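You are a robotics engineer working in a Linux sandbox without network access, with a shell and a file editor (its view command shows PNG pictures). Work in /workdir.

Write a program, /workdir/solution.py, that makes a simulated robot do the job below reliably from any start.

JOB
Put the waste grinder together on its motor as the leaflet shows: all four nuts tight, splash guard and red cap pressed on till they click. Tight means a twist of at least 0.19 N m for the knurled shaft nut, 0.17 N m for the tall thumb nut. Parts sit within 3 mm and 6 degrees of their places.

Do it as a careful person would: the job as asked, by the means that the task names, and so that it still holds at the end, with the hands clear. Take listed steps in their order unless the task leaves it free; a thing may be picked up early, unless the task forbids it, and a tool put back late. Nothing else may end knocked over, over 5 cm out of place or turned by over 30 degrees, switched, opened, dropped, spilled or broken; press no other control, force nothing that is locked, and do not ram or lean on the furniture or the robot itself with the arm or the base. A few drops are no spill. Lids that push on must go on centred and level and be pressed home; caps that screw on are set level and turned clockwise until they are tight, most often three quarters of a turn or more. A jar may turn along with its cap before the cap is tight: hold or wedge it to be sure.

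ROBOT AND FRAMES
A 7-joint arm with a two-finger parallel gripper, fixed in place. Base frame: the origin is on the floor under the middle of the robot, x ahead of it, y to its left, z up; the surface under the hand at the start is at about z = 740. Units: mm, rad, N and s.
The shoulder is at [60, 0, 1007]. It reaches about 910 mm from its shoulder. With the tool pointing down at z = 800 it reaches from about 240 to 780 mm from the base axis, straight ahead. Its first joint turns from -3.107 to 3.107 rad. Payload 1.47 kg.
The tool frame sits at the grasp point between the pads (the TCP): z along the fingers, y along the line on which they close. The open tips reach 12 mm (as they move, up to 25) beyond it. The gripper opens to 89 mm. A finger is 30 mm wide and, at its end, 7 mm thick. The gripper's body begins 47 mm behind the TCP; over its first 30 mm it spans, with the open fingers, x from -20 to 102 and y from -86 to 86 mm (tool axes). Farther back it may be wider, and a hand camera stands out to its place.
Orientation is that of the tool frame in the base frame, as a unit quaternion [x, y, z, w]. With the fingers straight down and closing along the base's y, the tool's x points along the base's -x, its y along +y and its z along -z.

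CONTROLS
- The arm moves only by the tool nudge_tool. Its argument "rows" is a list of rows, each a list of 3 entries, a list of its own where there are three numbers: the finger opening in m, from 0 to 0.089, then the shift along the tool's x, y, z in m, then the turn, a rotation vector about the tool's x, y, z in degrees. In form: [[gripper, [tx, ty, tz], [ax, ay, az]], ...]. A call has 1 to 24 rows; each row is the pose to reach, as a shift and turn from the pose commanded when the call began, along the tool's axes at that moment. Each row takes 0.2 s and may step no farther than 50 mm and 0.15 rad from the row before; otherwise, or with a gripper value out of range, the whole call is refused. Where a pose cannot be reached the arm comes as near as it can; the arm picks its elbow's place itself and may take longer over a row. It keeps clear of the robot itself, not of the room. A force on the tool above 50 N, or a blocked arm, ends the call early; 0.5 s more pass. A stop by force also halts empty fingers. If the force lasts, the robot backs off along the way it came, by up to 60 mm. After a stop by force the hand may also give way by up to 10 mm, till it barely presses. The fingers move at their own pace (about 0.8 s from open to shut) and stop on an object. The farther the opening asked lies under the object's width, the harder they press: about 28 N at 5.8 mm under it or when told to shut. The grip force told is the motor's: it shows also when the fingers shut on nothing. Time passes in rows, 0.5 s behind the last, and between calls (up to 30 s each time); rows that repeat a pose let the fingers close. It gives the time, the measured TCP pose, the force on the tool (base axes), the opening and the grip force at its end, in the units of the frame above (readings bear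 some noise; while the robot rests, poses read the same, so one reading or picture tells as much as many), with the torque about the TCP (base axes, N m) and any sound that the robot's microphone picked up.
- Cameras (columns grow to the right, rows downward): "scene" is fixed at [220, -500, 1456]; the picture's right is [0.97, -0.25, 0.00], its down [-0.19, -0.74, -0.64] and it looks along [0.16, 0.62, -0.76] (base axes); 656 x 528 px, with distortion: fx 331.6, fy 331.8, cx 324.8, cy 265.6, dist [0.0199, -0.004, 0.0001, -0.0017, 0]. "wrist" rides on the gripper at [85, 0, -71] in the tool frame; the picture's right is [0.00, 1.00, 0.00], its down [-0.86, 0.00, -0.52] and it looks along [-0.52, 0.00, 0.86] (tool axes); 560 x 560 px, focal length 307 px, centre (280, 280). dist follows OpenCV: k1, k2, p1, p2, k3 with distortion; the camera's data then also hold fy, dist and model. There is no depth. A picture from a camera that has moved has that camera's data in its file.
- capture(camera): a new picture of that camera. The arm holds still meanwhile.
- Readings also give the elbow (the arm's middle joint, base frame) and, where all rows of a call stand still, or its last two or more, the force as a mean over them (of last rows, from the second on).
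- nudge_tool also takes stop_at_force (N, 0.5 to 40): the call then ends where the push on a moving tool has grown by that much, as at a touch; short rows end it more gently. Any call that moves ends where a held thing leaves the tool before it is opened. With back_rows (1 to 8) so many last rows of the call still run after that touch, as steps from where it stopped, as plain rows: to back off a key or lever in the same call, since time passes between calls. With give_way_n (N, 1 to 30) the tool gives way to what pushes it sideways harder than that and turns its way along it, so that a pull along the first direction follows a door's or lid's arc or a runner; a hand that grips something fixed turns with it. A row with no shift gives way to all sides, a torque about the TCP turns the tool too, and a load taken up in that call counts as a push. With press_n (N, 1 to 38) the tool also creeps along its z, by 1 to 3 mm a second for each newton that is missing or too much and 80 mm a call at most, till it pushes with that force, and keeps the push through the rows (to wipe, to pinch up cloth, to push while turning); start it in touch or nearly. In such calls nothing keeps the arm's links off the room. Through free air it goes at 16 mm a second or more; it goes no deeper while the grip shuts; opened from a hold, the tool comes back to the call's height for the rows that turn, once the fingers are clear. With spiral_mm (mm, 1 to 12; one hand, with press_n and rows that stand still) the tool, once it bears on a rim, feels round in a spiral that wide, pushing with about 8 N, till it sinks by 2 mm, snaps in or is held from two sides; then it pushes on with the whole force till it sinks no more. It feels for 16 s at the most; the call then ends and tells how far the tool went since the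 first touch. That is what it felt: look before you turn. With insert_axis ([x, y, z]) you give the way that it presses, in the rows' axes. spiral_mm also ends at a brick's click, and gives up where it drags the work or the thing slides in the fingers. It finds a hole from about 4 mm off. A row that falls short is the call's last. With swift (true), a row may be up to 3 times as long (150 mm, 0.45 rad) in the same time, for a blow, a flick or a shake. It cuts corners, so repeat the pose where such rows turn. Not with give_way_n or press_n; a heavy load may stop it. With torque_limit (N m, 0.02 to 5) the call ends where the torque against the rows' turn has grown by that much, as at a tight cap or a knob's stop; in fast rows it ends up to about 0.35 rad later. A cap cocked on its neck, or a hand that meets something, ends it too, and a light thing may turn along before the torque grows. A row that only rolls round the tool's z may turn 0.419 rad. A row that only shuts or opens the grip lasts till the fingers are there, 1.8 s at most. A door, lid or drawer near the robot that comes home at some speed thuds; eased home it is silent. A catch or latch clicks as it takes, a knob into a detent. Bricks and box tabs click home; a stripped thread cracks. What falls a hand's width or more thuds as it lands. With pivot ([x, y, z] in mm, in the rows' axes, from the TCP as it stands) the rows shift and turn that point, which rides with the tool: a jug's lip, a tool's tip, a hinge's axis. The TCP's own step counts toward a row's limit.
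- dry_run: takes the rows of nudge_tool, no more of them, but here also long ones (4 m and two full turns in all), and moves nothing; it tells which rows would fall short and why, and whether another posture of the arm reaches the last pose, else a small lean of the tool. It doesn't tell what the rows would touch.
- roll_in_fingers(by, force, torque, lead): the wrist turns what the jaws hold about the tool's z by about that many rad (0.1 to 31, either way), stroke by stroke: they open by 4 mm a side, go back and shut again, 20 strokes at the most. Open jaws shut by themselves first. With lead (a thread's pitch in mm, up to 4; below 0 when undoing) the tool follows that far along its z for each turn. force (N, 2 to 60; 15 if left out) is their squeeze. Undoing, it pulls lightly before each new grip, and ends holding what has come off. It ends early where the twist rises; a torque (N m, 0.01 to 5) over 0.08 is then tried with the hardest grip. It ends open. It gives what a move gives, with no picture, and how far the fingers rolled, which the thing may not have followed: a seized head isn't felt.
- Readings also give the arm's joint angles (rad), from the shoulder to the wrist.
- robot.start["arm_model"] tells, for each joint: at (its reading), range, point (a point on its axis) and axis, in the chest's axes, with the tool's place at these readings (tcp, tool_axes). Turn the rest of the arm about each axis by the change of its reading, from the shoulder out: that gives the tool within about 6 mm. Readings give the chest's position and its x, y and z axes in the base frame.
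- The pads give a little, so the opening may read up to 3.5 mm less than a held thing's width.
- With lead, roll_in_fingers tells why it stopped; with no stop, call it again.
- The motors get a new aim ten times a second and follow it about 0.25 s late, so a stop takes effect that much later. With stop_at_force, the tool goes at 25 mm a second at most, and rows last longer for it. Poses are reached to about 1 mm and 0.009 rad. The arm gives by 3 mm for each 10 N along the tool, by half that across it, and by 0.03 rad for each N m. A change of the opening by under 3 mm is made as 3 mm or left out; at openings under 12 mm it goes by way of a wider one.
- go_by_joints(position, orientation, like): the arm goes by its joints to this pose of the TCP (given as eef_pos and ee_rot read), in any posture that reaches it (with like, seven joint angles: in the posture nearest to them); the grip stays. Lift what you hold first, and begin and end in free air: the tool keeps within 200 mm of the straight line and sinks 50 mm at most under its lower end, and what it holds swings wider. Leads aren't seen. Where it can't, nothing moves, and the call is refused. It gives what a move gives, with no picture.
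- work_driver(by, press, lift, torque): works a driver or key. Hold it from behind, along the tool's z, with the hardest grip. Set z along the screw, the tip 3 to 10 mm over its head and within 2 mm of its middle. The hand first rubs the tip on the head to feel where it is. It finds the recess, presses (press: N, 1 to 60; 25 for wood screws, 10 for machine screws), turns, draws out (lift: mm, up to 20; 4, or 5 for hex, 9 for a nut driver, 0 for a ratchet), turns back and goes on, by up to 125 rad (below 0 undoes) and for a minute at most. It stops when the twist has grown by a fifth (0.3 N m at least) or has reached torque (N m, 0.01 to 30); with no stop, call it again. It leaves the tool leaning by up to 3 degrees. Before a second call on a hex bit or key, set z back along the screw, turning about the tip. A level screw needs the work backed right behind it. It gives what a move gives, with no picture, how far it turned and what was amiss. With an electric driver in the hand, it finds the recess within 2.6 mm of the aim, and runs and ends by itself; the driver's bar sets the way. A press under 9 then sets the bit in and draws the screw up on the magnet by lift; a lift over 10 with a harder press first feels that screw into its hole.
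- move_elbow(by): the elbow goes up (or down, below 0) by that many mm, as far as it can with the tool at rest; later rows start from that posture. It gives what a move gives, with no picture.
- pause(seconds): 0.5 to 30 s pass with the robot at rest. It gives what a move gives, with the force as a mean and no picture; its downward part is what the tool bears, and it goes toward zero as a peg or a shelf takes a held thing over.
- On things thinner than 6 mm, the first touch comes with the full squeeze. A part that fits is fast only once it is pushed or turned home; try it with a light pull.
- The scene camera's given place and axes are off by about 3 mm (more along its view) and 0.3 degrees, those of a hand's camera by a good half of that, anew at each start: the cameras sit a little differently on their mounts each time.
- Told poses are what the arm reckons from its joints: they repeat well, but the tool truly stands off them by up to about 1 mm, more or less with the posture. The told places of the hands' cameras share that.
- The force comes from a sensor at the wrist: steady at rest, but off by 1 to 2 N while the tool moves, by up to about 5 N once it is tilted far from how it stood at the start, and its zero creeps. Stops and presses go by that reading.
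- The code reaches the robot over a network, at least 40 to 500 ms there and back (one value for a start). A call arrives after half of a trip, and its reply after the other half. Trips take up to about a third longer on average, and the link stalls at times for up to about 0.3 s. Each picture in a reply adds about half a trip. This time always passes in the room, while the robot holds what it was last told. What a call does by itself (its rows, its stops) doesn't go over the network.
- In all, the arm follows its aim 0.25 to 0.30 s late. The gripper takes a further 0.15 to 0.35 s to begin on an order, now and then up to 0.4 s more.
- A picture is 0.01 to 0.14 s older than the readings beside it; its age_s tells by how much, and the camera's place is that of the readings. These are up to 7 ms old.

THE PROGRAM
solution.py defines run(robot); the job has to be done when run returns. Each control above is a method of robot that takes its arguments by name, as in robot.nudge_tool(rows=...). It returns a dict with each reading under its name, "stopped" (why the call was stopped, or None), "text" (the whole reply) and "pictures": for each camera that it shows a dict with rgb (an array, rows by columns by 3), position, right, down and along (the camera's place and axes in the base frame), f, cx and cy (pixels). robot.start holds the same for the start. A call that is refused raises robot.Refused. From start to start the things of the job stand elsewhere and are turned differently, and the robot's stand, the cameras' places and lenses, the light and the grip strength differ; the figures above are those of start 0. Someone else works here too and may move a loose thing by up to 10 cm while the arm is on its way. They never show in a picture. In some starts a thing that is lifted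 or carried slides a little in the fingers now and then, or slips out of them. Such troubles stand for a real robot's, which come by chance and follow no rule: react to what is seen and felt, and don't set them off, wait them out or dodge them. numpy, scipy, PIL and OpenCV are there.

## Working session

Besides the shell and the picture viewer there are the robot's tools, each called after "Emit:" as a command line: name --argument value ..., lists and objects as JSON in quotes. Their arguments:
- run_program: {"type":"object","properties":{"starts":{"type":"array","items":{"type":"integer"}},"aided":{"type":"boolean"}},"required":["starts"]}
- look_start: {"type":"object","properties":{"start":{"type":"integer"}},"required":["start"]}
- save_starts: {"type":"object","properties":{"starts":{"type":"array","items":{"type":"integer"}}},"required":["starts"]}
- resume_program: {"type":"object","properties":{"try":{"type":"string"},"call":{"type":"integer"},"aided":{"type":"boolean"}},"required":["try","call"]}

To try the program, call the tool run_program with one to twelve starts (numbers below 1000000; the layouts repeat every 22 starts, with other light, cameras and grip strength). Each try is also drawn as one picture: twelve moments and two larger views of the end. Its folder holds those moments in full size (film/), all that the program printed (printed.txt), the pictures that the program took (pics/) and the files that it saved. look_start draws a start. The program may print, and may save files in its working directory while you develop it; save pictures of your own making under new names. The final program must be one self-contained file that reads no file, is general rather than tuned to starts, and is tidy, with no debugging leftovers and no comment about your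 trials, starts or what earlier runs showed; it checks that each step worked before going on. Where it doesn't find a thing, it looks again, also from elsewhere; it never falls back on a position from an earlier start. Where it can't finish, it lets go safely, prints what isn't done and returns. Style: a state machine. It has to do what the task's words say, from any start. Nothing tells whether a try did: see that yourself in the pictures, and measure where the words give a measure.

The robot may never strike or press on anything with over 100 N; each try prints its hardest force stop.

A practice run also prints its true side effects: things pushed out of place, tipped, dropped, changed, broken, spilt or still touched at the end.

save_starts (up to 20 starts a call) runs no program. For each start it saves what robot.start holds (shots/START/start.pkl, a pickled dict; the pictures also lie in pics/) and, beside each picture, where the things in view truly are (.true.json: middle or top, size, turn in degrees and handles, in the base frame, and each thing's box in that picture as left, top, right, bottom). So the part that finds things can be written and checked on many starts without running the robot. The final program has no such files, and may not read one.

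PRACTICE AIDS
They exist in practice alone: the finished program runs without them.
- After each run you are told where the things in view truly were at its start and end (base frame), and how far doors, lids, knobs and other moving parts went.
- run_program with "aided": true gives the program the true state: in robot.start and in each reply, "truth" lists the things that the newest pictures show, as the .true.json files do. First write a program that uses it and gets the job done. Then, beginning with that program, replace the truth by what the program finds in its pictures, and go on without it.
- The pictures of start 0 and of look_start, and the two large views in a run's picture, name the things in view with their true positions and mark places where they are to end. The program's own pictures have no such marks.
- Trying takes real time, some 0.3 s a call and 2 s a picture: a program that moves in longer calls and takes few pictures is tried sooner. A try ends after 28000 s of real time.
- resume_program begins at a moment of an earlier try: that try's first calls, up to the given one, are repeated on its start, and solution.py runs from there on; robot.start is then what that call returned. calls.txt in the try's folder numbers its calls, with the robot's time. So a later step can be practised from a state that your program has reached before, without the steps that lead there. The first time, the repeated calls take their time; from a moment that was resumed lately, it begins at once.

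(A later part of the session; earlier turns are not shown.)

Emit:
run_program --starts '[22,23,24,25,26,27,28,29,30,31,32]' --aided true

```text
start 22: the program ran to its end; ended at 48 s after 33 calls; force stops 0; side effects: none; picture: runs/021_start22/film.png
truly, at the start (base frame, mm): shaft seal middle [294.0, 265.0, 744.0], turned -108.0 degrees; shaft spacer middle [276.0, -207.0, 745.0], turned -5.0 degrees; spinning plate middle [449.0, -269.0, 748.0], turned 83.0 degrees; swivel lug middle [370.0, 162.0, 746.0], turned 48.0 degrees; swivel lug middle [423.0, -143.0, 746.0], turned -17.0 degrees; grind ring middle [672.0, -250.0, 760.0], turned 107.0 degrees; grinder hopper middle [560.0, 254.0, 781.0], turned -87.0 degrees; knurled shaft nut middle [632.0, -73.0, 748.0], turned 90.0 degrees; tall thumb nut middle [276.0, 98.0, 750.0], turned -141.0 degrees; tall thumb nut middle [332.0, -300.0, 751.0], turned -174.0 degrees; tall thumb nut middle [363.0, 53.0, 751.0], turned 147.0 degrees; splash guard middle [395.0, 275.0, 748.0], turned 111.0 degrees; inlet cap middle [349.0, -70.0, 749.0], turned 41.0 degrees
truly, at the end (base frame, mm): shaft seal middle [294.0, 265.0, 744.0], turned -108.0 degrees; shaft spacer middle [276.0, -207.0, 745.0], turned -5.0 degrees; spinning plate middle [449.0, -269.0, 748.0], turned 83.0 degrees; swivel lug middle [370.0, 162.0, 746.0], turned 48.0 degrees; swivel lug middle [423.0, -143.0, 746.0], turned -17.0 degrees; grind ring middle [672.0, -250.0, 760.0], turned 107.0 degrees; grinder hopper middle [560.0, 254.0, 781.0], turned -87.0 degrees; knurled shaft nut middle [632.0, -73.0, 748.0], turned 90.0 degrees; tall thumb nut middle [276.0, 98.0, 750.0], turned -141.0 degrees; tall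 thumb nut middle [332.0, -300.0, 751.0], turned -174.0 degrees; tall thumb nut middle [363.0, 53.0, 751.0], turned 147.0 degrees; splash guard middle [395.0, 275.0, 748.0], turned 111.0 degrees; inlet cap middle [349.0, -70.0, 749.0], turned 41.0 degrees; grinder motor middle [507.0, 50.0, 814.0], turned -90.0 degrees; leaflet middle [776.0, 97.0, 873.0], turned -88.0 degrees

start 23: the program ran to its end; ended at 54 s after 30 calls; force stops 0; side effects: none; picture: runs/021_start23/film.png
truly, at the start (base frame, mm): shaft seal middle [365.0, 312.0, 744.0], turned 147.0 degrees; spinning plate middle [569.0, 373.0, 748.0], turned -151.0 degrees; swivel lug middle [388.0, 267.0, 746.0], turned -81.0 degrees; swivel lug middle [317.0, 369.0, 746.0], turned 93.0 degrees; grind ring middle [761.0, 413.0, 760.0], turned 30.0 degrees; grinder hopper middle [316.0, 685.0, 781.0], turned 44.0 degrees; knurled shaft nut middle [399.0, 397.0, 748.0], turned -91.0 degrees; tall thumb nut middle [644.0, 243.0, 750.0], turned -62.0 degrees; tall thumb nut middle [302.0, 442.0, 751.0], turned 21.0 degrees; tall thumb nut middle [729.0, 278.0, 751.0], turned -30.0 degrees; splash guard middle [160.0, 596.0, 748.0], turned 48.0 degrees; inlet cap middle [319.0, 495.0, 749.0], turned 128.0 degrees; nut holder middle [497.0, 250.0, 751.0], turned -45.0 degrees
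truly, at the end (base frame, mm): shaft seal middle [365.0, 312.0, 744.0], turned 147.0 degrees; shaft spacer middle [545.0, 661.0, 745.0], turned 12.0 degrees; spinning plate middle [569.0, 373.0, 748.0], turned -151.0 degrees; swivel lug middle [388.0, 267.0, 746.0], turned -81.0 degrees; swivel lug middle [317.0, 369.0, 746.0], turned 93.0 degrees; grind ring middle [761.0, 413.0, 760.0], turned 30.0 degrees; grinder hopper middle [316.0, 685.0, 781.0], turned 44.0 degrees; knurled shaft nut middle [399.0, 397.0, 748.0], turned -91.0 degrees; tall thumb nut middle [644.0, 243.0, 750.0], turned -62.0 degrees; tall thumb nut middle [302.0, 442.0, 751.0], turned 21.0 degrees; tall thumb nut middle [729.0, 278.0, 751.0], turned -30.0 degrees; splash guard middle [160.0, 596.0, 748.0], turned 48.0 degrees; inlet cap middle [319.0, 495.0, 749.0], turned 128.0 degrees; grinder motor middle [465.0, 536.0, 814.0], turned -45.0 degrees; leaflet middle [628.0, 792.0, 873.0], turned -50.0 degrees

start 24: the program ran to its end; ended at 49 s after 30 calls; force stops 0; side effects: none; picture: runs/021_start24/film.png
truly, at the start (base frame, mm): shaft seal middle [329.0, 266.0, 744.0], turned 47.0 degrees; shaft spacer middle [378.0, 236.0, 745.0], turned -125.0 degrees; spinning plate middle [581.0, 199.0, 748.0], turned 150.0 degrees; swivel lug middle [348.0, 202.0, 746.0], turned -77.0 degrees; swivel lug middle [411.0, 279.0, 746.0], turned 13.0 degrees; grind ring middle [709.0, 285.0, 760.0], turned -128.0 degrees; grinder hopper middle [306.0, 611.0, 781.0], turned 66.0 degrees; knurled shaft nut middle [585.0, 432.0, 748.0], turned -32.0 degrees; tall thumb nut middle [295.0, 352.0, 750.0], turned 171.0 degrees; tall thumb nut middle [529.0, 306.0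, 750.0], turned 137.0 degrees; tall thumb nut middle [540.0, 69.0, 750.0], turned -136.0 degrees; splash guard middle [163.0, 462.0, 748.0], turned -77.0 degrees; inlet cap middle [246.0, 406.0, 749.0], turned 34.0 degrees; grinder motor middle [430.0, 430.0, 814.0], turned -45.0 degrees; nut holder middle [462.0, 144.0, 751.0], turned -45.0 degrees; inlet elbow middle [690.0, 96.0, 755.0], turned -45.0 degrees
truly, at the end (base frame, mm): shaft seal middle [329.0, 266.0, 744.0], turned 47.0 degrees; shaft spacer middle [378.0, 236.0, 745.0], turned -125.0 degrees; spinning plate middle [581.0, 199.0, 748.0], turned 150.0 degrees; swivel lug middle [348.0, 202.0, 746.0], turned -77.0 degrees; swivel lug middle [411.0, 279.0, 746.0], turned 13.0 degrees; grind ring middle [709.0, 285.0, 760.0], turned -128.0 degrees; grinder hopper middle [306.0, 611.0, 781.0], turned 66.0 degrees; knurled shaft nut middle [585.0, 432.0, 748.0], turned -32.0 degrees; tall thumb nut middle [295.0, 352.0, 750.0], turned 171.0 degrees; tall thumb nut middle [529.0, 306.0, 750.0], turned 137.0 degrees; tall thumb nut middle [540.0, 69.0, 750.0], turned -136.0 degrees; splash guard middle [163.0, 462.0, 748.0], turned -77.0 degrees; inlet cap middle [246.0, 406.0, 749.0], turned 34.0 degrees; grinder motor middle [430.0, 430.0, 814.0], turned -45.0 degrees

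start 25: the program ran to its end; ended at 55 s after 32 calls; force stops 0; side effects: none; picture: runs/021_start25/film.png
truly, at the start (base frame, mm): shaft seal middle [310.0, 183.0, 744.0], turned -11.0 degrees; shaft spacer middle [321.0, 279.0, 745.0], turned 95.0 degrees; spinning plate middle [444.0, -57.0, 748.0], turned -91.0 degrees; swivel lug middle [369.0, 198.0, 746.0], turned 8.0 degrees; grind ring middle [608.0, -79.0, 760.0], turned -113.0 degrees; grinder hopper middle [578.0, 396.0, 781.0], turned -78.0 degrees; knurled shaft nut middle [621.0, 33.0, 748.0], turned -59.0 degrees; tall thumb nut middle [328.0, 66.0, 750.0], turned -168.0 degrees; tall thumb nut middle [342.0, -206.0, 750.0], turned 168.0 degrees; tall thumb nut middle [260.0, -203.0, 750.0], turned -99.0 degrees; splash guard middle [379.0, 403.0, 748.0], turned 39.0 degrees; inlet cap middle [363.0, 17.0, 749.0], turned 8.0 degrees; inlet elbow middle [455.0, -270.0, 755.0], turned -90.0 degrees; nut holder middle [328.0, -75.0, 751.0], turned -90.0 degrees; resin cartridge middle [573.0, -265.0, 795.0], turned -90.0 degrees; housing seal middle [333.0, -275.0, 743.0], turned -90.0 degrees
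truly, at the end (base frame, mm): shaft seal middle [310.0, 183.0, 744.0], turned -11.0 degrees; shaft spacer middle [321.0, 279.0, 745.0], turned 95.0 degrees; spinning plate middle [444.0, -57.0, 748.0], turned -91.0 degrees; swivel lug middle [290.0, 379.0, 746.0], turned -95.0 degrees; swivel lug middle [369.0, 198.0, 746.0], turned 8.0 degrees; grind ring middle [608.0, -79.0, 760.0], turned -113.0 degrees; grinder hopper middle [578.0, 396.0, 781.0], turned -78.0 degrees; knurled shaft nut middle [621.0, 33.0, 748.0], turned -59.0 degrees; tall thumb nut middle [328.0, 66.0, 750.0], turned -168.0 degrees; tall thumb nut middle [342.0, -206.0, 750.0], turned 168.0 degrees; tall thumb nut middle [260.0, -203.0, 750.0], turned -99.0 degrees; splash guard middle [379.0, 403.0, 748.0], turned 39.0 degrees; inlet cap middle [363.0, 17.0, 749.0], turned 8.0 degrees; grinder motor middle [507.0, 150.0, 814.0], turned -90.0 degrees; leaflet middle [800.0, 225.0, 873.0], turned -93.0 degrees

start 26: the program ran to its end; ended at 46 s after 31 calls; force stops 0; side effects: none; picture: runs/021_start26/film.png
truly, at the start (base frame, mm): shaft seal middle [286.0, 419.0, 744.0], turned -50.0 degrees; shaft spacer middle [338.0, 148.0, 745.0], turned -109.0 degrees; spinning plate middle [470.0, 66.0, 748.0], turned 0.0 degrees; swivel lug middle [372.0, 210.0, 746.0], turned -81.0 degrees; swivel lug middle [377.0, 389.0, 746.0], turned 74.0 degrees; grind ring middle [608.0, -37.0, 760.0], turned -105.0 degrees; grinder hopper middle [596.0, 462.0, 781.0], turned 5.0 degrees; knurled shaft nut middle [267.0, 51.0, 748.0], turned 97.0 degrees; tall thumb nut middle [350.0, 289.0, 750.0], turned 28.0 degrees; tall thumb nut middle [374.0, 216.0, 760.0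], turned 87.0 degrees; tall thumb nut middle [481.0, -65.0, 751.0], turned -39.0 degrees; splash guard middle [398.0, 486.0, 748.0], turned -62.0 degrees; inlet cap middle [632.0, 192.0, 749.0], turned -29.0 degrees; grinder motor middle [507.0, 250.0, 814.0], turned -90.0 degrees
truly, at the end (base frame, mm): shaft seal middle [286.0, 419.0, 744.0], turned -50.0 degrees; shaft spacer middle [338.0, 148.0, 745.0], turned -109.0 degrees; spinning plate middle [470.0, 66.0, 748.0], turned 0.0 degrees; swivel lug middle [372.0, 210.0, 746.0], turned -81.0 degrees; swivel lug middle [377.0, 389.0, 746.0], turned 74.0 degrees; grind ring middle [608.0, -37.0, 760.0], turned -105.0 degrees; grinder hopper middle [596.0, 462.0, 781.0], turned 5.0 degrees; knurled shaft nut middle [267.0, 51.0, 748.0], turned 97.0 degrees; tall thumb nut middle [350.0, 289.0, 750.0], turned 28.0 degrees; tall thumb nut middle [374.0, 216.0, 760.0], turned 87.0 degrees; tall thumb nut middle [481.0, -65.0, 751.0], turned -39.0 degrees; splash guard middle [398.0, 486.0, 748.0], turned -62.0 degrees; inlet cap middle [632.0, 192.0, 749.0], turned -29.0 degrees; grinder motor middle [507.0, 250.0, 814.0], turned -90.0 degrees

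start 27: the program crashed; ended at 10 s after 7 calls; force stops 0; side effects: none; picture: runs/021_start27/film.png
truly, at the start (base frame, mm): shaft seal middle [445.0, 341.0, 744.0], turned -130.0 degrees; shaft spacer middle [265.0, 416.0, 745.0], turned -35.0 degrees; spinning plate middle [675.0, 315.0, 748.0], turned -32.0 degrees; swivel lug middle [629.0, 210.0, 746.0], turned 15.0 degrees; swivel lug middle [354.0, 420.0, 746.0], turned -108.0 degrees; grind ring middle [853.0, 337.0, 760.0], turned -50.0 degrees; grinder hopper middle [421.0, 646.0, 781.0], turned -41.0 degrees; knurled shaft nut middle [782.0, 234.0, 748.0], turned -100.0 degrees; tall thumb nut middle [423.0, 248.0, 750.0], turned -83.0 degrees; tall thumb nut middle [509.0, 297.0, 750.0], turned -122.0 degrees; tall thumb nut middle [624.0, 99.0, 750.0], turned 163.0 degrees; splash guard middle [292.0, 514.0, 748.0], turned 159.0 degrees; inlet cap middle [389.0, 450.0, 749.0], turned 141.0 degrees
truly, at the end (base frame, mm): shaft seal middle [445.0, 341.0, 744.0], turned -130.0 degrees; shaft spacer middle [265.0, 416.0, 745.0], turned -35.0 degrees; spinning plate middle [675.0, 315.0, 748.0], turned -32.0 degrees; swivel lug middle [629.0, 210.0, 746.0], turned 15.0 degrees; swivel lug middle [354.0, 420.0, 746.0], turned -108.0 degrees; grind ring middle [853.0, 337.0, 760.0], turned -50.0 degrees; grinder hopper middle [421.0, 646.0, 781.0], turned -41.0 degrees; knurled shaft nut middle [782.0, 234.0, 748.0], turned -100.0 degrees; tall thumb nut middle [423.0, 248.0, 750.0], turned -83.0 degrees; tall thumb nut middle [509.0, 297.0, 750.0], turned -122.0 degrees; tall thumb nut middle [624.0, 99.0, 750.0], turned 163.0 degrees; splash guard middle [292.0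, 514.0, 748.0], turned 159.0 degrees; inlet cap middle [389.0, 450.0, 749.0], turned 141.0 degrees
Traceback (most recent call last):
  File "solution.py", line 919, in run
    d.draw_in(); m=d.spot_motor(.8); s0=m.score
                   ~~~~~~~~~~~~^^^^
  File "solution.py", line 859, in spot_motor
    self.arm.swing(self.home @ shift(60, 0, 60) @ facing(heading, lean))
    ~~~~~~~~~~~~~~^^^^^^^^^^^^^^^^^^^^^^^^^^^^^^^^^^^^^^^^^^^^^^^^^^^^^^
  File "solution.py", line 648, in swing
    self.read(self.robot.go_by_joints(
              ~~~~~~~~~~~~~~~~~~~~~~~^
Refused: it found no way there; nothing moved

start 28: the program ran to its end; ended at 59 s after 30 calls; force stops 0; side effects: none; picture: runs/021_start28/film.png
truly, at the start (base frame, mm): shaft seal middle [560.0, -83.0, 744.0], turned -76.0 degrees; shaft spacer middle [755.0, 69.0, 745.0], turned -79.0 degrees; spinning plate middle [529.0, -201.0, 748.0], turned 72.0 degrees; swivel lug middle [410.0, 4.0, 746.0], turned -16.0 degrees; swivel lug middle [426.0, -277.0, 746.0], turned 151.0 degrees; grind ring middle [709.0, -227.0, 760.0], turned -18.0 degrees; grinder hopper middle [664.0, 261.0, 781.0], turned -86.0 degrees; knurled shaft nut middle [395.0, 63.0, 748.0], turned 68.0 degrees; tall thumb nut middle [495.0, 32.0, 750.0], turned 154.0 degrees; tall thumb nut middle [461.0, 163.0, 751.0], turned 144.0 degrees; tall thumb nut middle [382.0, -181.0, 750.0], turned -58.0 degrees; splash guard middle [477.0, 308.0, 748.0], turned 75.0 degrees; inlet cap middle [412.0, 143.0, 749.0], turned -6.0 degrees; grinder motor middle [607.0, 50.0, 814.0], turned -90.0 degrees; nut holder middle [430.0, -175.0, 751.0], turned -90.0 degrees
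truly, at the end (base frame, mm): shaft seal middle [560.0, -83.0, 744.0], turned -76.0 degrees; shaft spacer middle [755.0, 69.0, 745.0], turned -79.0 degrees; spinning plate middle [529.0, -201.0, 748.0], turned 72.0 degrees; swivel lug middle [410.0, 4.0, 746.0], turned -16.0 degrees; swivel lug middle [426.0, -277.0, 746.0], turned 151.0 degrees; grind ring middle [709.0, -227.0, 760.0], turned -18.0 degrees; grinder hopper middle [664.0, 261.0, 781.0], turned -86.0 degrees; knurled shaft nut middle [395.0, 63.0, 748.0], turned 68.0 degrees; tall thumb nut middle [495.0, 32.0, 750.0], turned 154.0 degrees; tall thumb nut middle [461.0, 163.0, 751.0], turned 144.0 degrees; tall thumb nut middle [382.0, -181.0, 750.0], turned -58.0 degrees; splash guard middle [477.0, 308.0, 748.0], turned 75.0 degrees; inlet cap middle [412.0, 143.0, 749.0], turned -6.0 degrees; grinder motor middle [607.0, 50.0, 814.0], turned -90.0 degrees

start 29: the program ran to its end; ended at 43 s after 30 calls; force stops 0; side effects: none; picture: runs/021_start29/film.png
truly, at the start (base frame, mm): shaft seal middle [379.0, 483.0, 744.0], turned 13.0 degrees; shaft spacer middle [263.0, 548.0, 745.0], turned 106.0 degrees; spinning plate middle [474.0, 40.0, 748.0], turned -178.0 degrees; swivel lug middle [378.0, 72.0, 746.0], turned 66.0 degrees; swivel lug middle [505.0, 137.0, 746.0], turned -35.0 degrees; grind ring middle [611.0, 159.0, 760.0], turned 179.0 degrees; grinder hopper middle [552.0, 587.0, 781.0], turned -26.0 degrees; knurled shaft nut middle [325.0, 274.0, 748.0], turned 147.0 degrees; tall thumb nut middle [330.0, 22.0, 750.0], turned 114.0 degrees; tall thumb nut middle [357.0, 376.0, 750.0], turned -114.0 degrees; tall thumb nut middle [385.0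, 135.0, 751.0], turned -153.0 degrees; splash guard middle [354.0, 592.0, 748.0], turned -179.0 degrees; inlet cap middle [616.0, 318.0, 749.0], turned 128.0 degrees; nut holder middle [328.0, 125.0, 751.0], turned -90.0 degrees; inlet elbow middle [455.0, -70.0, 755.0], turned -90.0 degrees; resin cartridge middle [573.0, -65.0, 795.0], turned -90.0 degrees
truly, at the end (base frame, mm): shaft seal middle [379.0, 483.0, 744.0], turned 13.0 degrees; shaft spacer middle [263.0, 548.0, 745.0], turned 106.0 degrees; spinning plate middle [474.0, 40.0, 748.0], turned -178.0 degrees; swivel lug middle [378.0, 72.0, 746.0], turned 66.0 degrees; swivel lug middle [505.0, 137.0, 746.0], turned -35.0 degrees; grind ring middle [611.0, 159.0, 760.0], turned 179.0 degrees; grinder hopper middle [552.0, 587.0, 781.0], turned -26.0 degrees; knurled shaft nut middle [325.0, 274.0, 748.0], turned 147.0 degrees; tall thumb nut middle [330.0, 22.0, 750.0], turned 114.0 degrees; tall thumb nut middle [357.0, 376.0, 750.0], turned -114.0 degrees; tall thumb nut middle [385.0, 135.0, 751.0], turned -153.0 degrees; splash guard middle [354.0, 592.0, 748.0], turned -179.0 degrees; inlet cap middle [616.0, 318.0, 749.0], turned 128.0 degrees; grinder motor middle [507.0, 350.0, 814.0], turned -90.0 degrees

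start 30: the program ran to its end; ended at 47 s after 32 calls; force stops 0; side effects: none; picture: runs/021_start30/film.png
truly, at the start (base frame, mm): shaft seal middle [291.0, 169.0, 744.0], turned 142.0 degrees; shaft spacer middle [463.0, 238.0, 745.0], turned -89.0 degrees; spinning plate middle [462.0, -285.0, 748.0], turned 7.0 degrees; swivel lug middle [452.0, 170.0, 746.0], turned -25.0 degrees; swivel lug middle [359.0, -97.0, 746.0], turned -51.0 degrees; grind ring middle [600.0, -196.0, 760.0], turned 178.0 degrees; grinder hopper middle [585.0, 232.0, 781.0], turned 1.0 degrees; knurled shaft nut middle [397.0, 75.0, 748.0], turned -100.0 degrees; tall thumb nut middle [300.0, -7.0, 750.0], turned 143.0 degrees; tall thumb nut middle [342.0, -325.0, 750.0], turned 151.0 degrees; tall thumb nut middle [479.0, -176.0, 750.0], turned -177.0 degrees; splash guard middle [350.0, 272.0, 748.0], turned 179.0 degrees; inlet cap middle [327.0, 109.0, 749.0], turned -99.0 degrees; nut holder middle [328.0, -225.0, 751.0], turned -90.0 degrees; grinder motor middle [507.0, 0.0, 814.0], turned -90.0 degrees; resin cartridge middle [573.0, -415.0, 795.0], turned -90.0 degrees
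truly, at the end (base frame, mm): shaft seal middle [291.0, 169.0, 744.0], turned 142.0 degrees; shaft spacer middle [463.0, 238.0, 745.0], turned -89.0 degrees; spinning plate middle [462.0, -285.0, 748.0], turned 7.0 degrees; swivel lug middle [452.0, 170.0, 746.0], turned -25.0 degrees; swivel lug middle [359.0, -97.0, 746.0], turned -51.0 degrees; grind ring middle [600.0, -196.0, 760.0], turned 178.0 degrees; grinder hopper middle [585.0, 232.0, 781.0], turned 1.0 degrees; knurled shaft nut middle [397.0, 75.0, 748.0], turned -100.0 degrees; tall thumb nut middle [300.0, -7.0, 750.0], turned 143.0 degrees; tall thumb nut middle [342.0, -325.0, 750.0], turned 151.0 degrees; tall thumb nut middle [479.0, -176.0, 750.0], turned -177.0 degrees; splash guard middle [350.0, 272.0, 748.0], turned 179.0 degrees; inlet cap middle [327.0, 109.0, 749.0], turned -99.0 degrees; grinder motor middle [507.0, 0.0, 814.0], turned -90.0 degrees

start 31: the program crashed; ended at 9 s after 7 calls; force stops 0; side effects: none; picture: runs/021_start31/film.png
truly, at the start (base frame, mm): shaft seal middle [332.0, 345.0, 744.0], turned -143.0 degrees; shaft spacer middle [460.0, 638.0, 745.0], turned 80.0 degrees; spinning plate middle [494.0, 303.0, 748.0], turned -48.0 degrees; swivel lug middle [134.0, 443.0, 746.0], turned 27.0 degrees; swivel lug middle [257.0, 340.0, 746.0], turned -16.0 degrees; grind ring middle [664.0, 367.0, 760.0], turned -35.0 degrees; grinder hopper middle [256.0, 703.0, 781.0], turned -42.0 degrees; knurled shaft nut middle [481.0, 579.0, 748.0], turned -107.0 degrees; tall thumb nut middle [170.0, 389.0, 750.0], turned 152.0 degrees; tall thumb nut middle [542.0, 195.0, 750.0], turned 178.0 degrees; tall thumb nut middle [587.0,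 459.0, 750.0], turned -166.0 degrees; splash guard middle [142.0, 586.0, 748.0], turned -68.0 degrees; inlet cap middle [230.0, 459.0, 749.0], turned -43.0 degrees
truly, at the end (base frame, mm): shaft seal middle [332.0, 345.0, 744.0], turned -143.0 degrees; shaft spacer middle [460.0, 638.0, 745.0], turned 80.0 degrees; spinning plate middle [494.0, 303.0, 748.0], turned -48.0 degrees; swivel lug middle [134.0, 443.0, 746.0], turned 27.0 degrees; swivel lug middle [257.0, 340.0, 746.0], turned -16.0 degrees; grind ring middle [664.0, 367.0, 760.0], turned -35.0 degrees; grinder hopper middle [256.0, 703.0, 781.0], turned -42.0 degrees; knurled shaft nut middle [481.0, 579.0, 748.0], turned -107.0 degrees; tall thumb nut middle [170.0, 389.0, 750.0], turned 152.0 degrees; tall thumb nut middle [542.0, 195.0, 750.0], turned 178.0 degrees; tall thumb nut middle [587.0, 459.0, 750.0], turned -166.0 degrees; splash guard middle [142.0, 586.0, 748.0], turned -68.0 degrees; inlet cap middle [230.0, 459.0, 749.0], turned -43.0 degrees
Traceback (most recent call last):
  File "solution.py", line 919, in run
    d.draw_in(); m=d.spot_motor(.8); s0=m.score
                   ~~~~~~~~~~~~^^^^
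  File "solution.py", line 859, in spot_motor
    self.arm.swing(self.home @ shift(60, 0, 60) @ facing(heading, lean))
    ~~~~~~~~~~~~~~^^^^^^^^^^^^^^^^^^^^^^^^^^^^^^^^^^^^^^^^^^^^^^^^^^^^^^
  File "solution.py", line 648, in swing
    self.read(self.robot.go_by_joints(
              ~~~~~~~~~~~~~~~~~~~~~~~^
Refused: it found no way there; nothing moved

start 32: the program ran to its end; ended at 54 s after 30 calls; force stops 0; side effects: none; picture: runs/021_start32/film.png
truly, at the start (base frame, mm): shaft seal middle [168.0, 366.0, 744.0], turned -18.0 degrees; shaft spacer middle [270.0, 349.0, 745.0], turned -36.0 degrees; spinning plate middle [524.0, 175.0, 748.0], turned -31.0 degrees; swivel lug middle [275.0, 288.0, 746.0], turned -113.0 degrees; swivel lug middle [276.0, 435.0, 746.0], turned 128.0 degrees; grind ring middle [607.0, 290.0, 760.0], turned 133.0 degrees; grinder hopper middle [333.0, 560.0, 781.0], turned -49.0 degrees; knurled shaft nut middle [409.0, 210.0, 748.0], turned 96.0 degrees; tall thumb nut middle [599.0, 53.0, 750.0], turned -120.0 degrees; tall thumb nut middle [367.0, 124.0, 750.0], turned -76.0 degrees; tall thumb nut middle [350.0, 227.0, 751.0], turned 151.0 degrees; splash guard middle [81.0, 439.0, 748.0], turned 18.0 degrees; inlet cap middle [538.0, 429.0, 749.0], turned 61.0 degrees; nut holder middle [462.0, 73.0, 751.0], turned -45.0 degrees; housing seal middle [607.0, -65.0, 743.0], turned -45.0 degrees; inlet elbow middle [690.0, 25.0, 755.0], turned -45.0 degrees
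truly, at the end (base frame, mm): shaft seal middle [168.0, 366.0, 744.0], turned -18.0 degrees; shaft spacer middle [270.0, 349.0, 745.0], turned -36.0 degrees; spinning plate middle [524.0, 175.0, 748.0], turned -31.0 degrees; swivel lug middle [275.0, 288.0, 746.0], turned -113.0 degrees; swivel lug middle [276.0, 435.0, 746.0], turned 128.0 degrees; grind ring middle [607.0, 290.0, 760.0], turned 133.0 degrees; grinder hopper middle [333.0, 560.0, 781.0], turned -49.0 degrees; knurled shaft nut middle [409.0, 210.0, 748.0], turned 96.0 degrees; tall thumb nut middle [599.0, 53.0, 750.0], turned -120.0 degrees; tall thumb nut middle [367.0, 124.0, 750.0], turned -76.0 degrees; tall thumb nut middle [350.0, 227.0, 751.0], turned 151.0 degrees; splash guard middle [81.0, 439.0, 748.0], turned 18.0 degrees; inlet cap middle [538.0, 429.0, 749.0], turned 61.0 degrees; leaflet middle [724.0, 501.0, 873.0], turned -46.0 degrees; grinder motor middle [430.0, 359.0, 814.0], turned -45.0 degrees; resin cartridge middle [769.0, 112.0, 795.0], turned -45.0 degrees
```

```bash
cd /workdir && ls -la . src dev tmp && wc -l src/*.py dev/*.py && cat build.sh
```

```text
.:
total 88
drwxr-xr-x  9 agent agent  4096 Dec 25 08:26 .
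drwxr-xr-x 22 root  root   4096 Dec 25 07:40 ..
-rwxr-xr-x  1 agent agent    55 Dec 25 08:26 build.sh
drwxr-xr-x  2 agent agent  4096 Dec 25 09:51 dev
drwxr-xr-x  2 agent agent  4096 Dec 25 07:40 pics
drwxr-xr-x 39 agent agent  4096 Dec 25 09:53 runs
drwxr-xr-x 82 agent agent  4096 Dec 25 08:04 shots
-rw-r--r--  1 agent agent 41825 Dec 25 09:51 solution.py
drwxr-xr-x  2 agent agent  4096 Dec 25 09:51 src
drwxr-xr-x  3 agent agent  4096 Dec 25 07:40 start0
drwxr-xr-x  2 agent agent  4096 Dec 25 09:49 tmp

dev:
total 64
drwxr-xr-x 2 agent agent 4096 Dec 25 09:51 .
drwxr-xr-x 9 agent agent 4096 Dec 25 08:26 ..
-rw-r--r-- 1 agent agent 1790 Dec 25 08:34 aid.py
-rw-r--r-- 1 agent agent 3784 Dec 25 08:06 base.py
-rw-r--r-- 1 agent agent 1147 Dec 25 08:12 e1.py
-rw-r--r-- 1 agent agent 1605 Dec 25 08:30 e2.py
-rw-r--r-- 1 agent agent 7689 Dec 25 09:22 e3.py
-rw-r--r-- 1 agent agent  259 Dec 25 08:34 lib.py
-rw-r--r-- 1 agent agent 2470 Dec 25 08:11 meas.py
-rw-r--r-- 1 agent agent  424 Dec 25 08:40 r1.py
-rw-r--r-- 1 agent agent  592 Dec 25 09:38 r2.py
-rw-r--r-- 1 agent agent  550 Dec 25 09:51 r3.py
-rw-r--r-- 1 agent agent 2010 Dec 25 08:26 survey.py
-rw-r--r-- 1 agent agent 4767 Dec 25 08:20 vis.py

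src:
total 60
drwxr-xr-x 2 agent agent 4096 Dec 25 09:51 .
drwxr-xr-x 9 agent agent 4096 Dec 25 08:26 ..
-rw-r--r-- 1 agent agent 6214 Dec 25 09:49 10_geometry.py
-rw-r--r-- 1 agent agent 3055 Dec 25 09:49 20_parts.py
-rw-r--r-- 1 agent agent 7983 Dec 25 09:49 30_view.py
-rw-r--r-- 1 agent agent 4722 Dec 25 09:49 35_find.py
-rw-r--r-- 1 agent agent 7397 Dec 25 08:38 40_arm.py
-rw-r--r-- 1 agent agent 4604 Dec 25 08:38 50_plan.py
-rw-r--r-- 1 agent agent 3249 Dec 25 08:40 60_hand.py
-rw-r--r-- 1 agent agent 2261 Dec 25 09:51 70_look.py

tmp:
total 17176
drwxr-xr-x 2 agent agent    4096 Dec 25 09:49 .
drwxr-xr-x 9 agent agent    4096 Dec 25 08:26 ..
-rw-r--r-- 1 agent agent 2278042 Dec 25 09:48 a.png
-rw-r--r-- 1 agent agent 2342965 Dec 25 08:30 b.png
-rw-r--r-- 1 agent agent     289 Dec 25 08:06 f.py
-rw-r--r-- 1 agent agent     648 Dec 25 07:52 g.py
-rw-r--r-- 1 agent agent     904 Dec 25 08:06 kin.py
-rw-r--r-- 1 agent agent   68686 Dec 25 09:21 lay.pkl
-rw-r--r-- 1 agent agent    1082 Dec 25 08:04 lay.py
-rw-r--r-- 1 agent agent     767 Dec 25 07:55 leaf.py
-rw-r--r-- 1 agent agent    1389 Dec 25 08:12 m1.py
-rw-r--r-- 1 agent agent    2475 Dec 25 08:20 m2.py
-rw-r--r-- 1 agent agent    3813 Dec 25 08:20 m3.py
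-rw-r--r-- 1 agent agent 3383182 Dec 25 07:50 m_scene0.png
-rw-r--r-- 1 agent agent 3381307 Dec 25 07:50 m_scene1.png
-rw-r--r-- 1 agent agent 3056656 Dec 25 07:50 m_wrist0.png
-rw-r--r-- 1 agent agent 2986966 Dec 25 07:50 m_wrist1.png
-rw-r--r-- 1 agent agent    1134 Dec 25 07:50 mont.py
-rw-r--r-- 1 agent agent     676 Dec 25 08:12 mot.pkl
-rw-r--r-- 1 agent agent     909 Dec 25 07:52 sh.py
-rw-r--r-- 1 agent agent     812 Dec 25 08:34 t1.py
-rw-r--r-- 1 agent agent    1276 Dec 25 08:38 t2.py
-rw-r--r-- 1 agent agent    1296 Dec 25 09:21 t3.py
-rw-r--r-- 1 agent agent    1113 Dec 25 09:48 t4.py
-rw-r--r-- 1 agent agent     892 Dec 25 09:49 t5.py
  178 src/10_geometry.py
   70 src/20_parts.py
  158 src/30_view.py
  101 src/35_find.py
  150 src/40_arm.py
  103 src/50_plan.py
   74 src/60_hand.py
   49 src/70_look.py
   28 dev/aid.py
   78 dev/base.py
   23 dev/e1.py
   32 dev/e2.py
  111 dev/e3.py
    5 dev/lib.py
   46 dev/meas.py
    9 dev/r1.py
   10 dev/r2.py
   11 dev/r3.py
   39 dev/survey.py
   90 dev/vis.py
 1365 total
#!/bin/sh
cd /workdir; cat src/*.py "$@" > solution.py
```

```bash
cd /workdir && cat src/10_geometry.py src/20_parts.py
```

```text
"""Puts the waste grinder together on its motor, in the order of its leaflet.

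Lengths are in mm and angles in rad. A pose is a 4 x 4 matrix; most helpers take stacks of them.
The bench frame sits under the motor's axis, with x toward the rear stud and z up.
"""
import math
from dataclasses import dataclass, field
from functools import cached_property

import cv2
import numpy as np
from scipy.spatial.transform import Rotation

TABLE = 740.0
TURN = 2 * math.pi


class Trouble(Exception):
    """A step did not work; the state machine looks again and goes on from what it sees."""


# ---------------------------------------------------------------- poses

def unit(v):
    v = np.asarray(v, float)
    return v / np.maximum(np.linalg.norm(v, axis=-1, keepdims=True), 1e-9)


def wrap(angle):
    return (angle + math.pi) % TURN - math.pi


def shift(x=0.0, y=0.0, z=0.0):
    x, y, z = np.broadcast_arrays(x, y, z)
    pose = np.tile(np.eye(4), x.shape + (1, 1))
    pose[..., :3, 3] = np.stack([x, y, z], -1)
    return pose


def about(axis, angle):
    angle = np.asarray(angle, float)
    i, j = (axis + 1) % 3, (axis + 2) % 3
    pose = np.tile(np.eye(4), angle.shape + (1, 1))
    pose[..., i, i] = pose[..., j, j] = np.cos(angle)
    pose[..., j, i] = np.sin(angle)
    pose[..., i, j] = -np.sin(angle)
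    return pose


def rx(angle):
    return about(0, angle)


def ry(angle):
    return about(1, angle)


def rz(angle):
    return about(2, angle)


def inv(pose):
    return np.linalg.inv(pose)


def twist(step):
    """The pose for three shifts and a rotation vector."""
    pose = shift(*step[:3])
    pose[:3, :3] = Rotation.from_rotvec(step[3:]).as_matrix()
    return pose


def untwist(pose):
    return np.r_[pose[:3, 3], Rotation.from_matrix(pose[:3, :3]).as_rotvec()]


def apply(pose, points):
    """Points (n x 3) moved by a pose or by each of a stack of poses."""
    return points @ np.swapaxes(pose[..., :3, :3], -1, -2) + pose[..., None, :3, 3]


def heading_of(pose):
    return math.atan2(pose[1, 0], pose[0, 0])


def tilt_of(pose):
    return math.acos(np.clip(pose[2, 2], -1, 1))


def apart(a, b):
    """Level distance between two poses."""
    return float(np.linalg.norm(a[:2, 3] - b[:2, 3]))


def circle(count):
    return np.arange(count) * TURN / count


def facing(heading, lean=0.0):
    """The tool with its camera toward `heading`, and its fingers leaning that way from straight down."""
    return rz(heading) @ ry(-np.asarray(lean)) @ rx(math.pi)


# ---------------------------------------------------------------- solids

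class Tube:
    """An upright cylinder or cone, with or without a bore."""

    def __init__(self, radius, low, high, bore=0.0, x=0.0, y=0.0, top=None):
        self.radius, self.low, self.high, self.bore = radius, low, high, bore
        self.top = radius if top is None else top
        self.foot = np.array([x, y, 0.0])
        self.middle = np.array([x, y, (low + high) / 2])
        self.size = math.hypot(radius, (high - low) / 2)

    def radius_at(self, z):
        return self.radius + (self.top - self.radius) * (z - self.low) / (self.high - self.low)

    def distance(self, points):
        r = np.hypot(points[..., 0] - self.foot[0], points[..., 1] - self.foot[1])
        z = points[..., 2]
        slope = math.cos(math.atan2(self.top - self.radius, self.high - self.low))
        side = (r - self.radius_at(np.clip(z, self.low, self.high))) * slope
        if self.bore:
            side = np.maximum(side, self.bore - r)
        end = np.maximum(self.low - z, z - self.high)
        return np.hypot(np.maximum(side, 0), np.maximum(end, 0)) + np.minimum(np.maximum(side, end), 0)

    def edges(self, eye):
        """Points and tangents on the rims, and on the contour as seen from `eye`."""
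        rims = [(self.radius, self.low), (self.top, self.high)]
        if self.bore:
            rims += [(self.bore, self.low), (self.bore, self.high)]
        points, tangents = [], []
        for radius, z in rims:
            a = circle(int(np.clip(radius * 3, 12, 100)))
            points.append(self.foot + np.stack([radius * np.cos(a), radius * np.sin(a), z + 0 * a], 1))
            tangents.append(np.stack([-np.sin(a), np.cos(a), 0 * a], 1))
        ray = eye - self.foot
        graze = self.radius_at(ray[2]) / max(math.hypot(ray[0], ray[1]), 1e-6)
        count = int((self.high - self.low) / 2.5)
        if abs(graze) < 1 and count:
            along = (np.arange(count)[:, None] + 0.5) / count
            for side in (1, -1):
                a = math.atan2(ray[1], ray[0]) + side * math.acos(graze)
                out = np.array([math.cos(a), math.sin(a), 0])
                line = out * (self.top - self.radius) + [0, 0, self.high - self.low]
                points.append(self.foot + out * self.radius + [0, 0, self.low] + along * line)
                tangents.append(np.tile(unit(line), (count, 1)))
        return np.vstack(points), np.vstack(tangents)


class Bar:
    """A box between the given x, y and z limits of its own frame."""

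    def __init__(self, xs, ys, zs, frame=np.eye(4)):
        self.low, self.high = np.array([xs, ys, zs], float).T
        self.frame, self.back = frame, inv(frame)
        self.middle = apply(frame, (self.low + self.high)[None] / 2)[0]
        self.size = np.linalg.norm(self.high - self.low) / 2

    def distance(self, points):
        local = points @ self.back[:3, :3].T + self.back[:3, 3]
        out = np.maximum(self.low - local, local - self.high)
        return np.linalg.norm(np.maximum(out, 0), axis=-1) + np.minimum(out.max(-1), 0)

    def edges(self, eye):
        points, tangents = [], []
        span = self.high - self.low
        for axis in range(3):
            count = int(min(span[axis] / 2, 30))
            for corner in ((0, 0), (0, 1), (1, 0), (1, 1)):
                share = np.zeros((count, 3))
                share[:, axis] = (np.arange(count) + 1) / (count + 1)
                share[:, [(axis + 1) % 3, (axis + 2) % 3]] = corner
                points.append(self.low + share * span)
                tangents.append(np.tile(self.frame[:3, axis], (count, 1)))
        return apply(self.frame, np.vstack(points)), np.vstack(tangents)


# ---------------------------------------------------------------- the parts

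EARS = (0.0, math.radians(110), -math.radians(110))
STUD_CIRCLE, PIN_CIRCLE, INLET_CIRCLE, PEG_PITCH = 82.0, 33.0, 66.0, 42.0
FLOOR, RIM, STUD_TOP, SHAFT_TOP = 102.0, 114.0, 135.0, 149.0
STUDS = [(STUD_CIRCLE * math.cos(a), STUD_CIRCLE * math.sin(a)) for a in EARS]

SOLIDS = {
    "motor": [Tube(62, 96, RIM, 59), Tube(59, 0, FLOOR), Tube(6, FLOOR, 135), Tube(3.6, 135, SHAFT_TOP)]
    + [Bar((61, 91), (-8.7, 8.7), (106, RIM), rz(a)) for a in EARS]
    + [Tube(3, RIM, STUD_TOP, 0, x, y) for x, y in STUDS],
    "seal": [Tube(15, 0, 9, 6.3)],
    "spacer": [Tube(11, 0, 10, 6.3)],
    "plate": [Tube(52, 0, 4), Tube(13, 4, 16.5, 6.3)]
    + [Tube(3.2, 4, 16.5, 0, x) for x in (PIN_CIRCLE, -PIN_CIRCLE)],
    "lug": [Tube(8, 0, 11, 4), Bar((6, 16.6), (-5.3, 5.3), (0, 11))],
    "shaft nut": [Tube(12.8, 0, 16, 4.2)],
    "ring": [Tube(57, 0, 40, 54.2)],
    "hopper": [Tube(62, 0, 34), Tube(62, 34, 66, 36, top=39.5), Tube(39.5, 66, 81.5, 36),
               Tube(11, 50, 54.5, 0, -INLET_CIRCLE), Tube(7.6, 54.5, 70.3, 0, -INLET_CIRCLE)]
    + [Bar((61, 75), (-7.8, 7.8), (0, 5), rz(a)) for a in EARS]
    + [Tube(9.7, 0, 5, 3.8, x, y) for x, y in STUDS],
    "thumb nut": [Tube(7, 0, 40, 3.6), Tube(12.5, 40, 53.6)],
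    "guard": [Tube(45, 0, 11.7, 40), Tube(45, 11.7, 14.7, 22)],
    "cap": [Tube(11, 0, 18.6)],
    "holder": [Bar((-62, 62), (-20, 20), (0, 8.5))]
    + [Tube(2.7, 8.5, 22, 0, x) for x in (-PEG_PITCH, 0, PEG_PITCH)],
    "leaflet": [Bar((0, 2), (-210, 210), (0, 310), ry(math.radians(31.5)))],
    "easel": [Bar((35, 195), (-210, 210), (0, 50)), Bar((90, 195), (-210, 210), (0, 140))],
    # The wall and the next job's things, in the bench frame.
    "room": [Bar((-900, 900), (335, 700), (-700, 900)),
             Bar((0, 200), (-900, -428), (0, 310), shift(180) @ ry(math.radians(31.5))),
             Bar((55, 105), (-900, -392), (0, 112)), Bar((-244, 55), (-900, -395), (0, 42))],
}
WORK_AREA = ((-250, 215), (-395, 330))


@dataclass(eq=False)
class Thing:
    """A part at a pose; `score` and `seen` tell how well and on how many edge points it matched a picture."""
    kind: str
    pose: np.ndarray
    score: float = 1.0
    seen: int = 0

    @property
    def solids(self):
        return SOLIDS[self.kind]

    @property
    def bounds(self):
        """The middle and the radius of a ball round it."""
        middle = np.mean([solid.middle for solid in self.solids], 0)
        size = max(np.linalg.norm(solid.middle - middle) + solid.size for solid in self.solids)
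        return apply(self.pose, middle[None])[0], size

    @property
    def skin(self):
        """Points on its rims and corners."""
        return apply(self.pose, np.vstack([solid.edges(solid.middle)[0][::4] for solid in self.solids]))

    @property
    def lying(self):
        return tilt_of(self.pose) > 0.8

    def distance(self, points):
        local = apply(inv(self.pose), points)
        return np.min([solid.distance(local) for solid in self.solids], 0)
```

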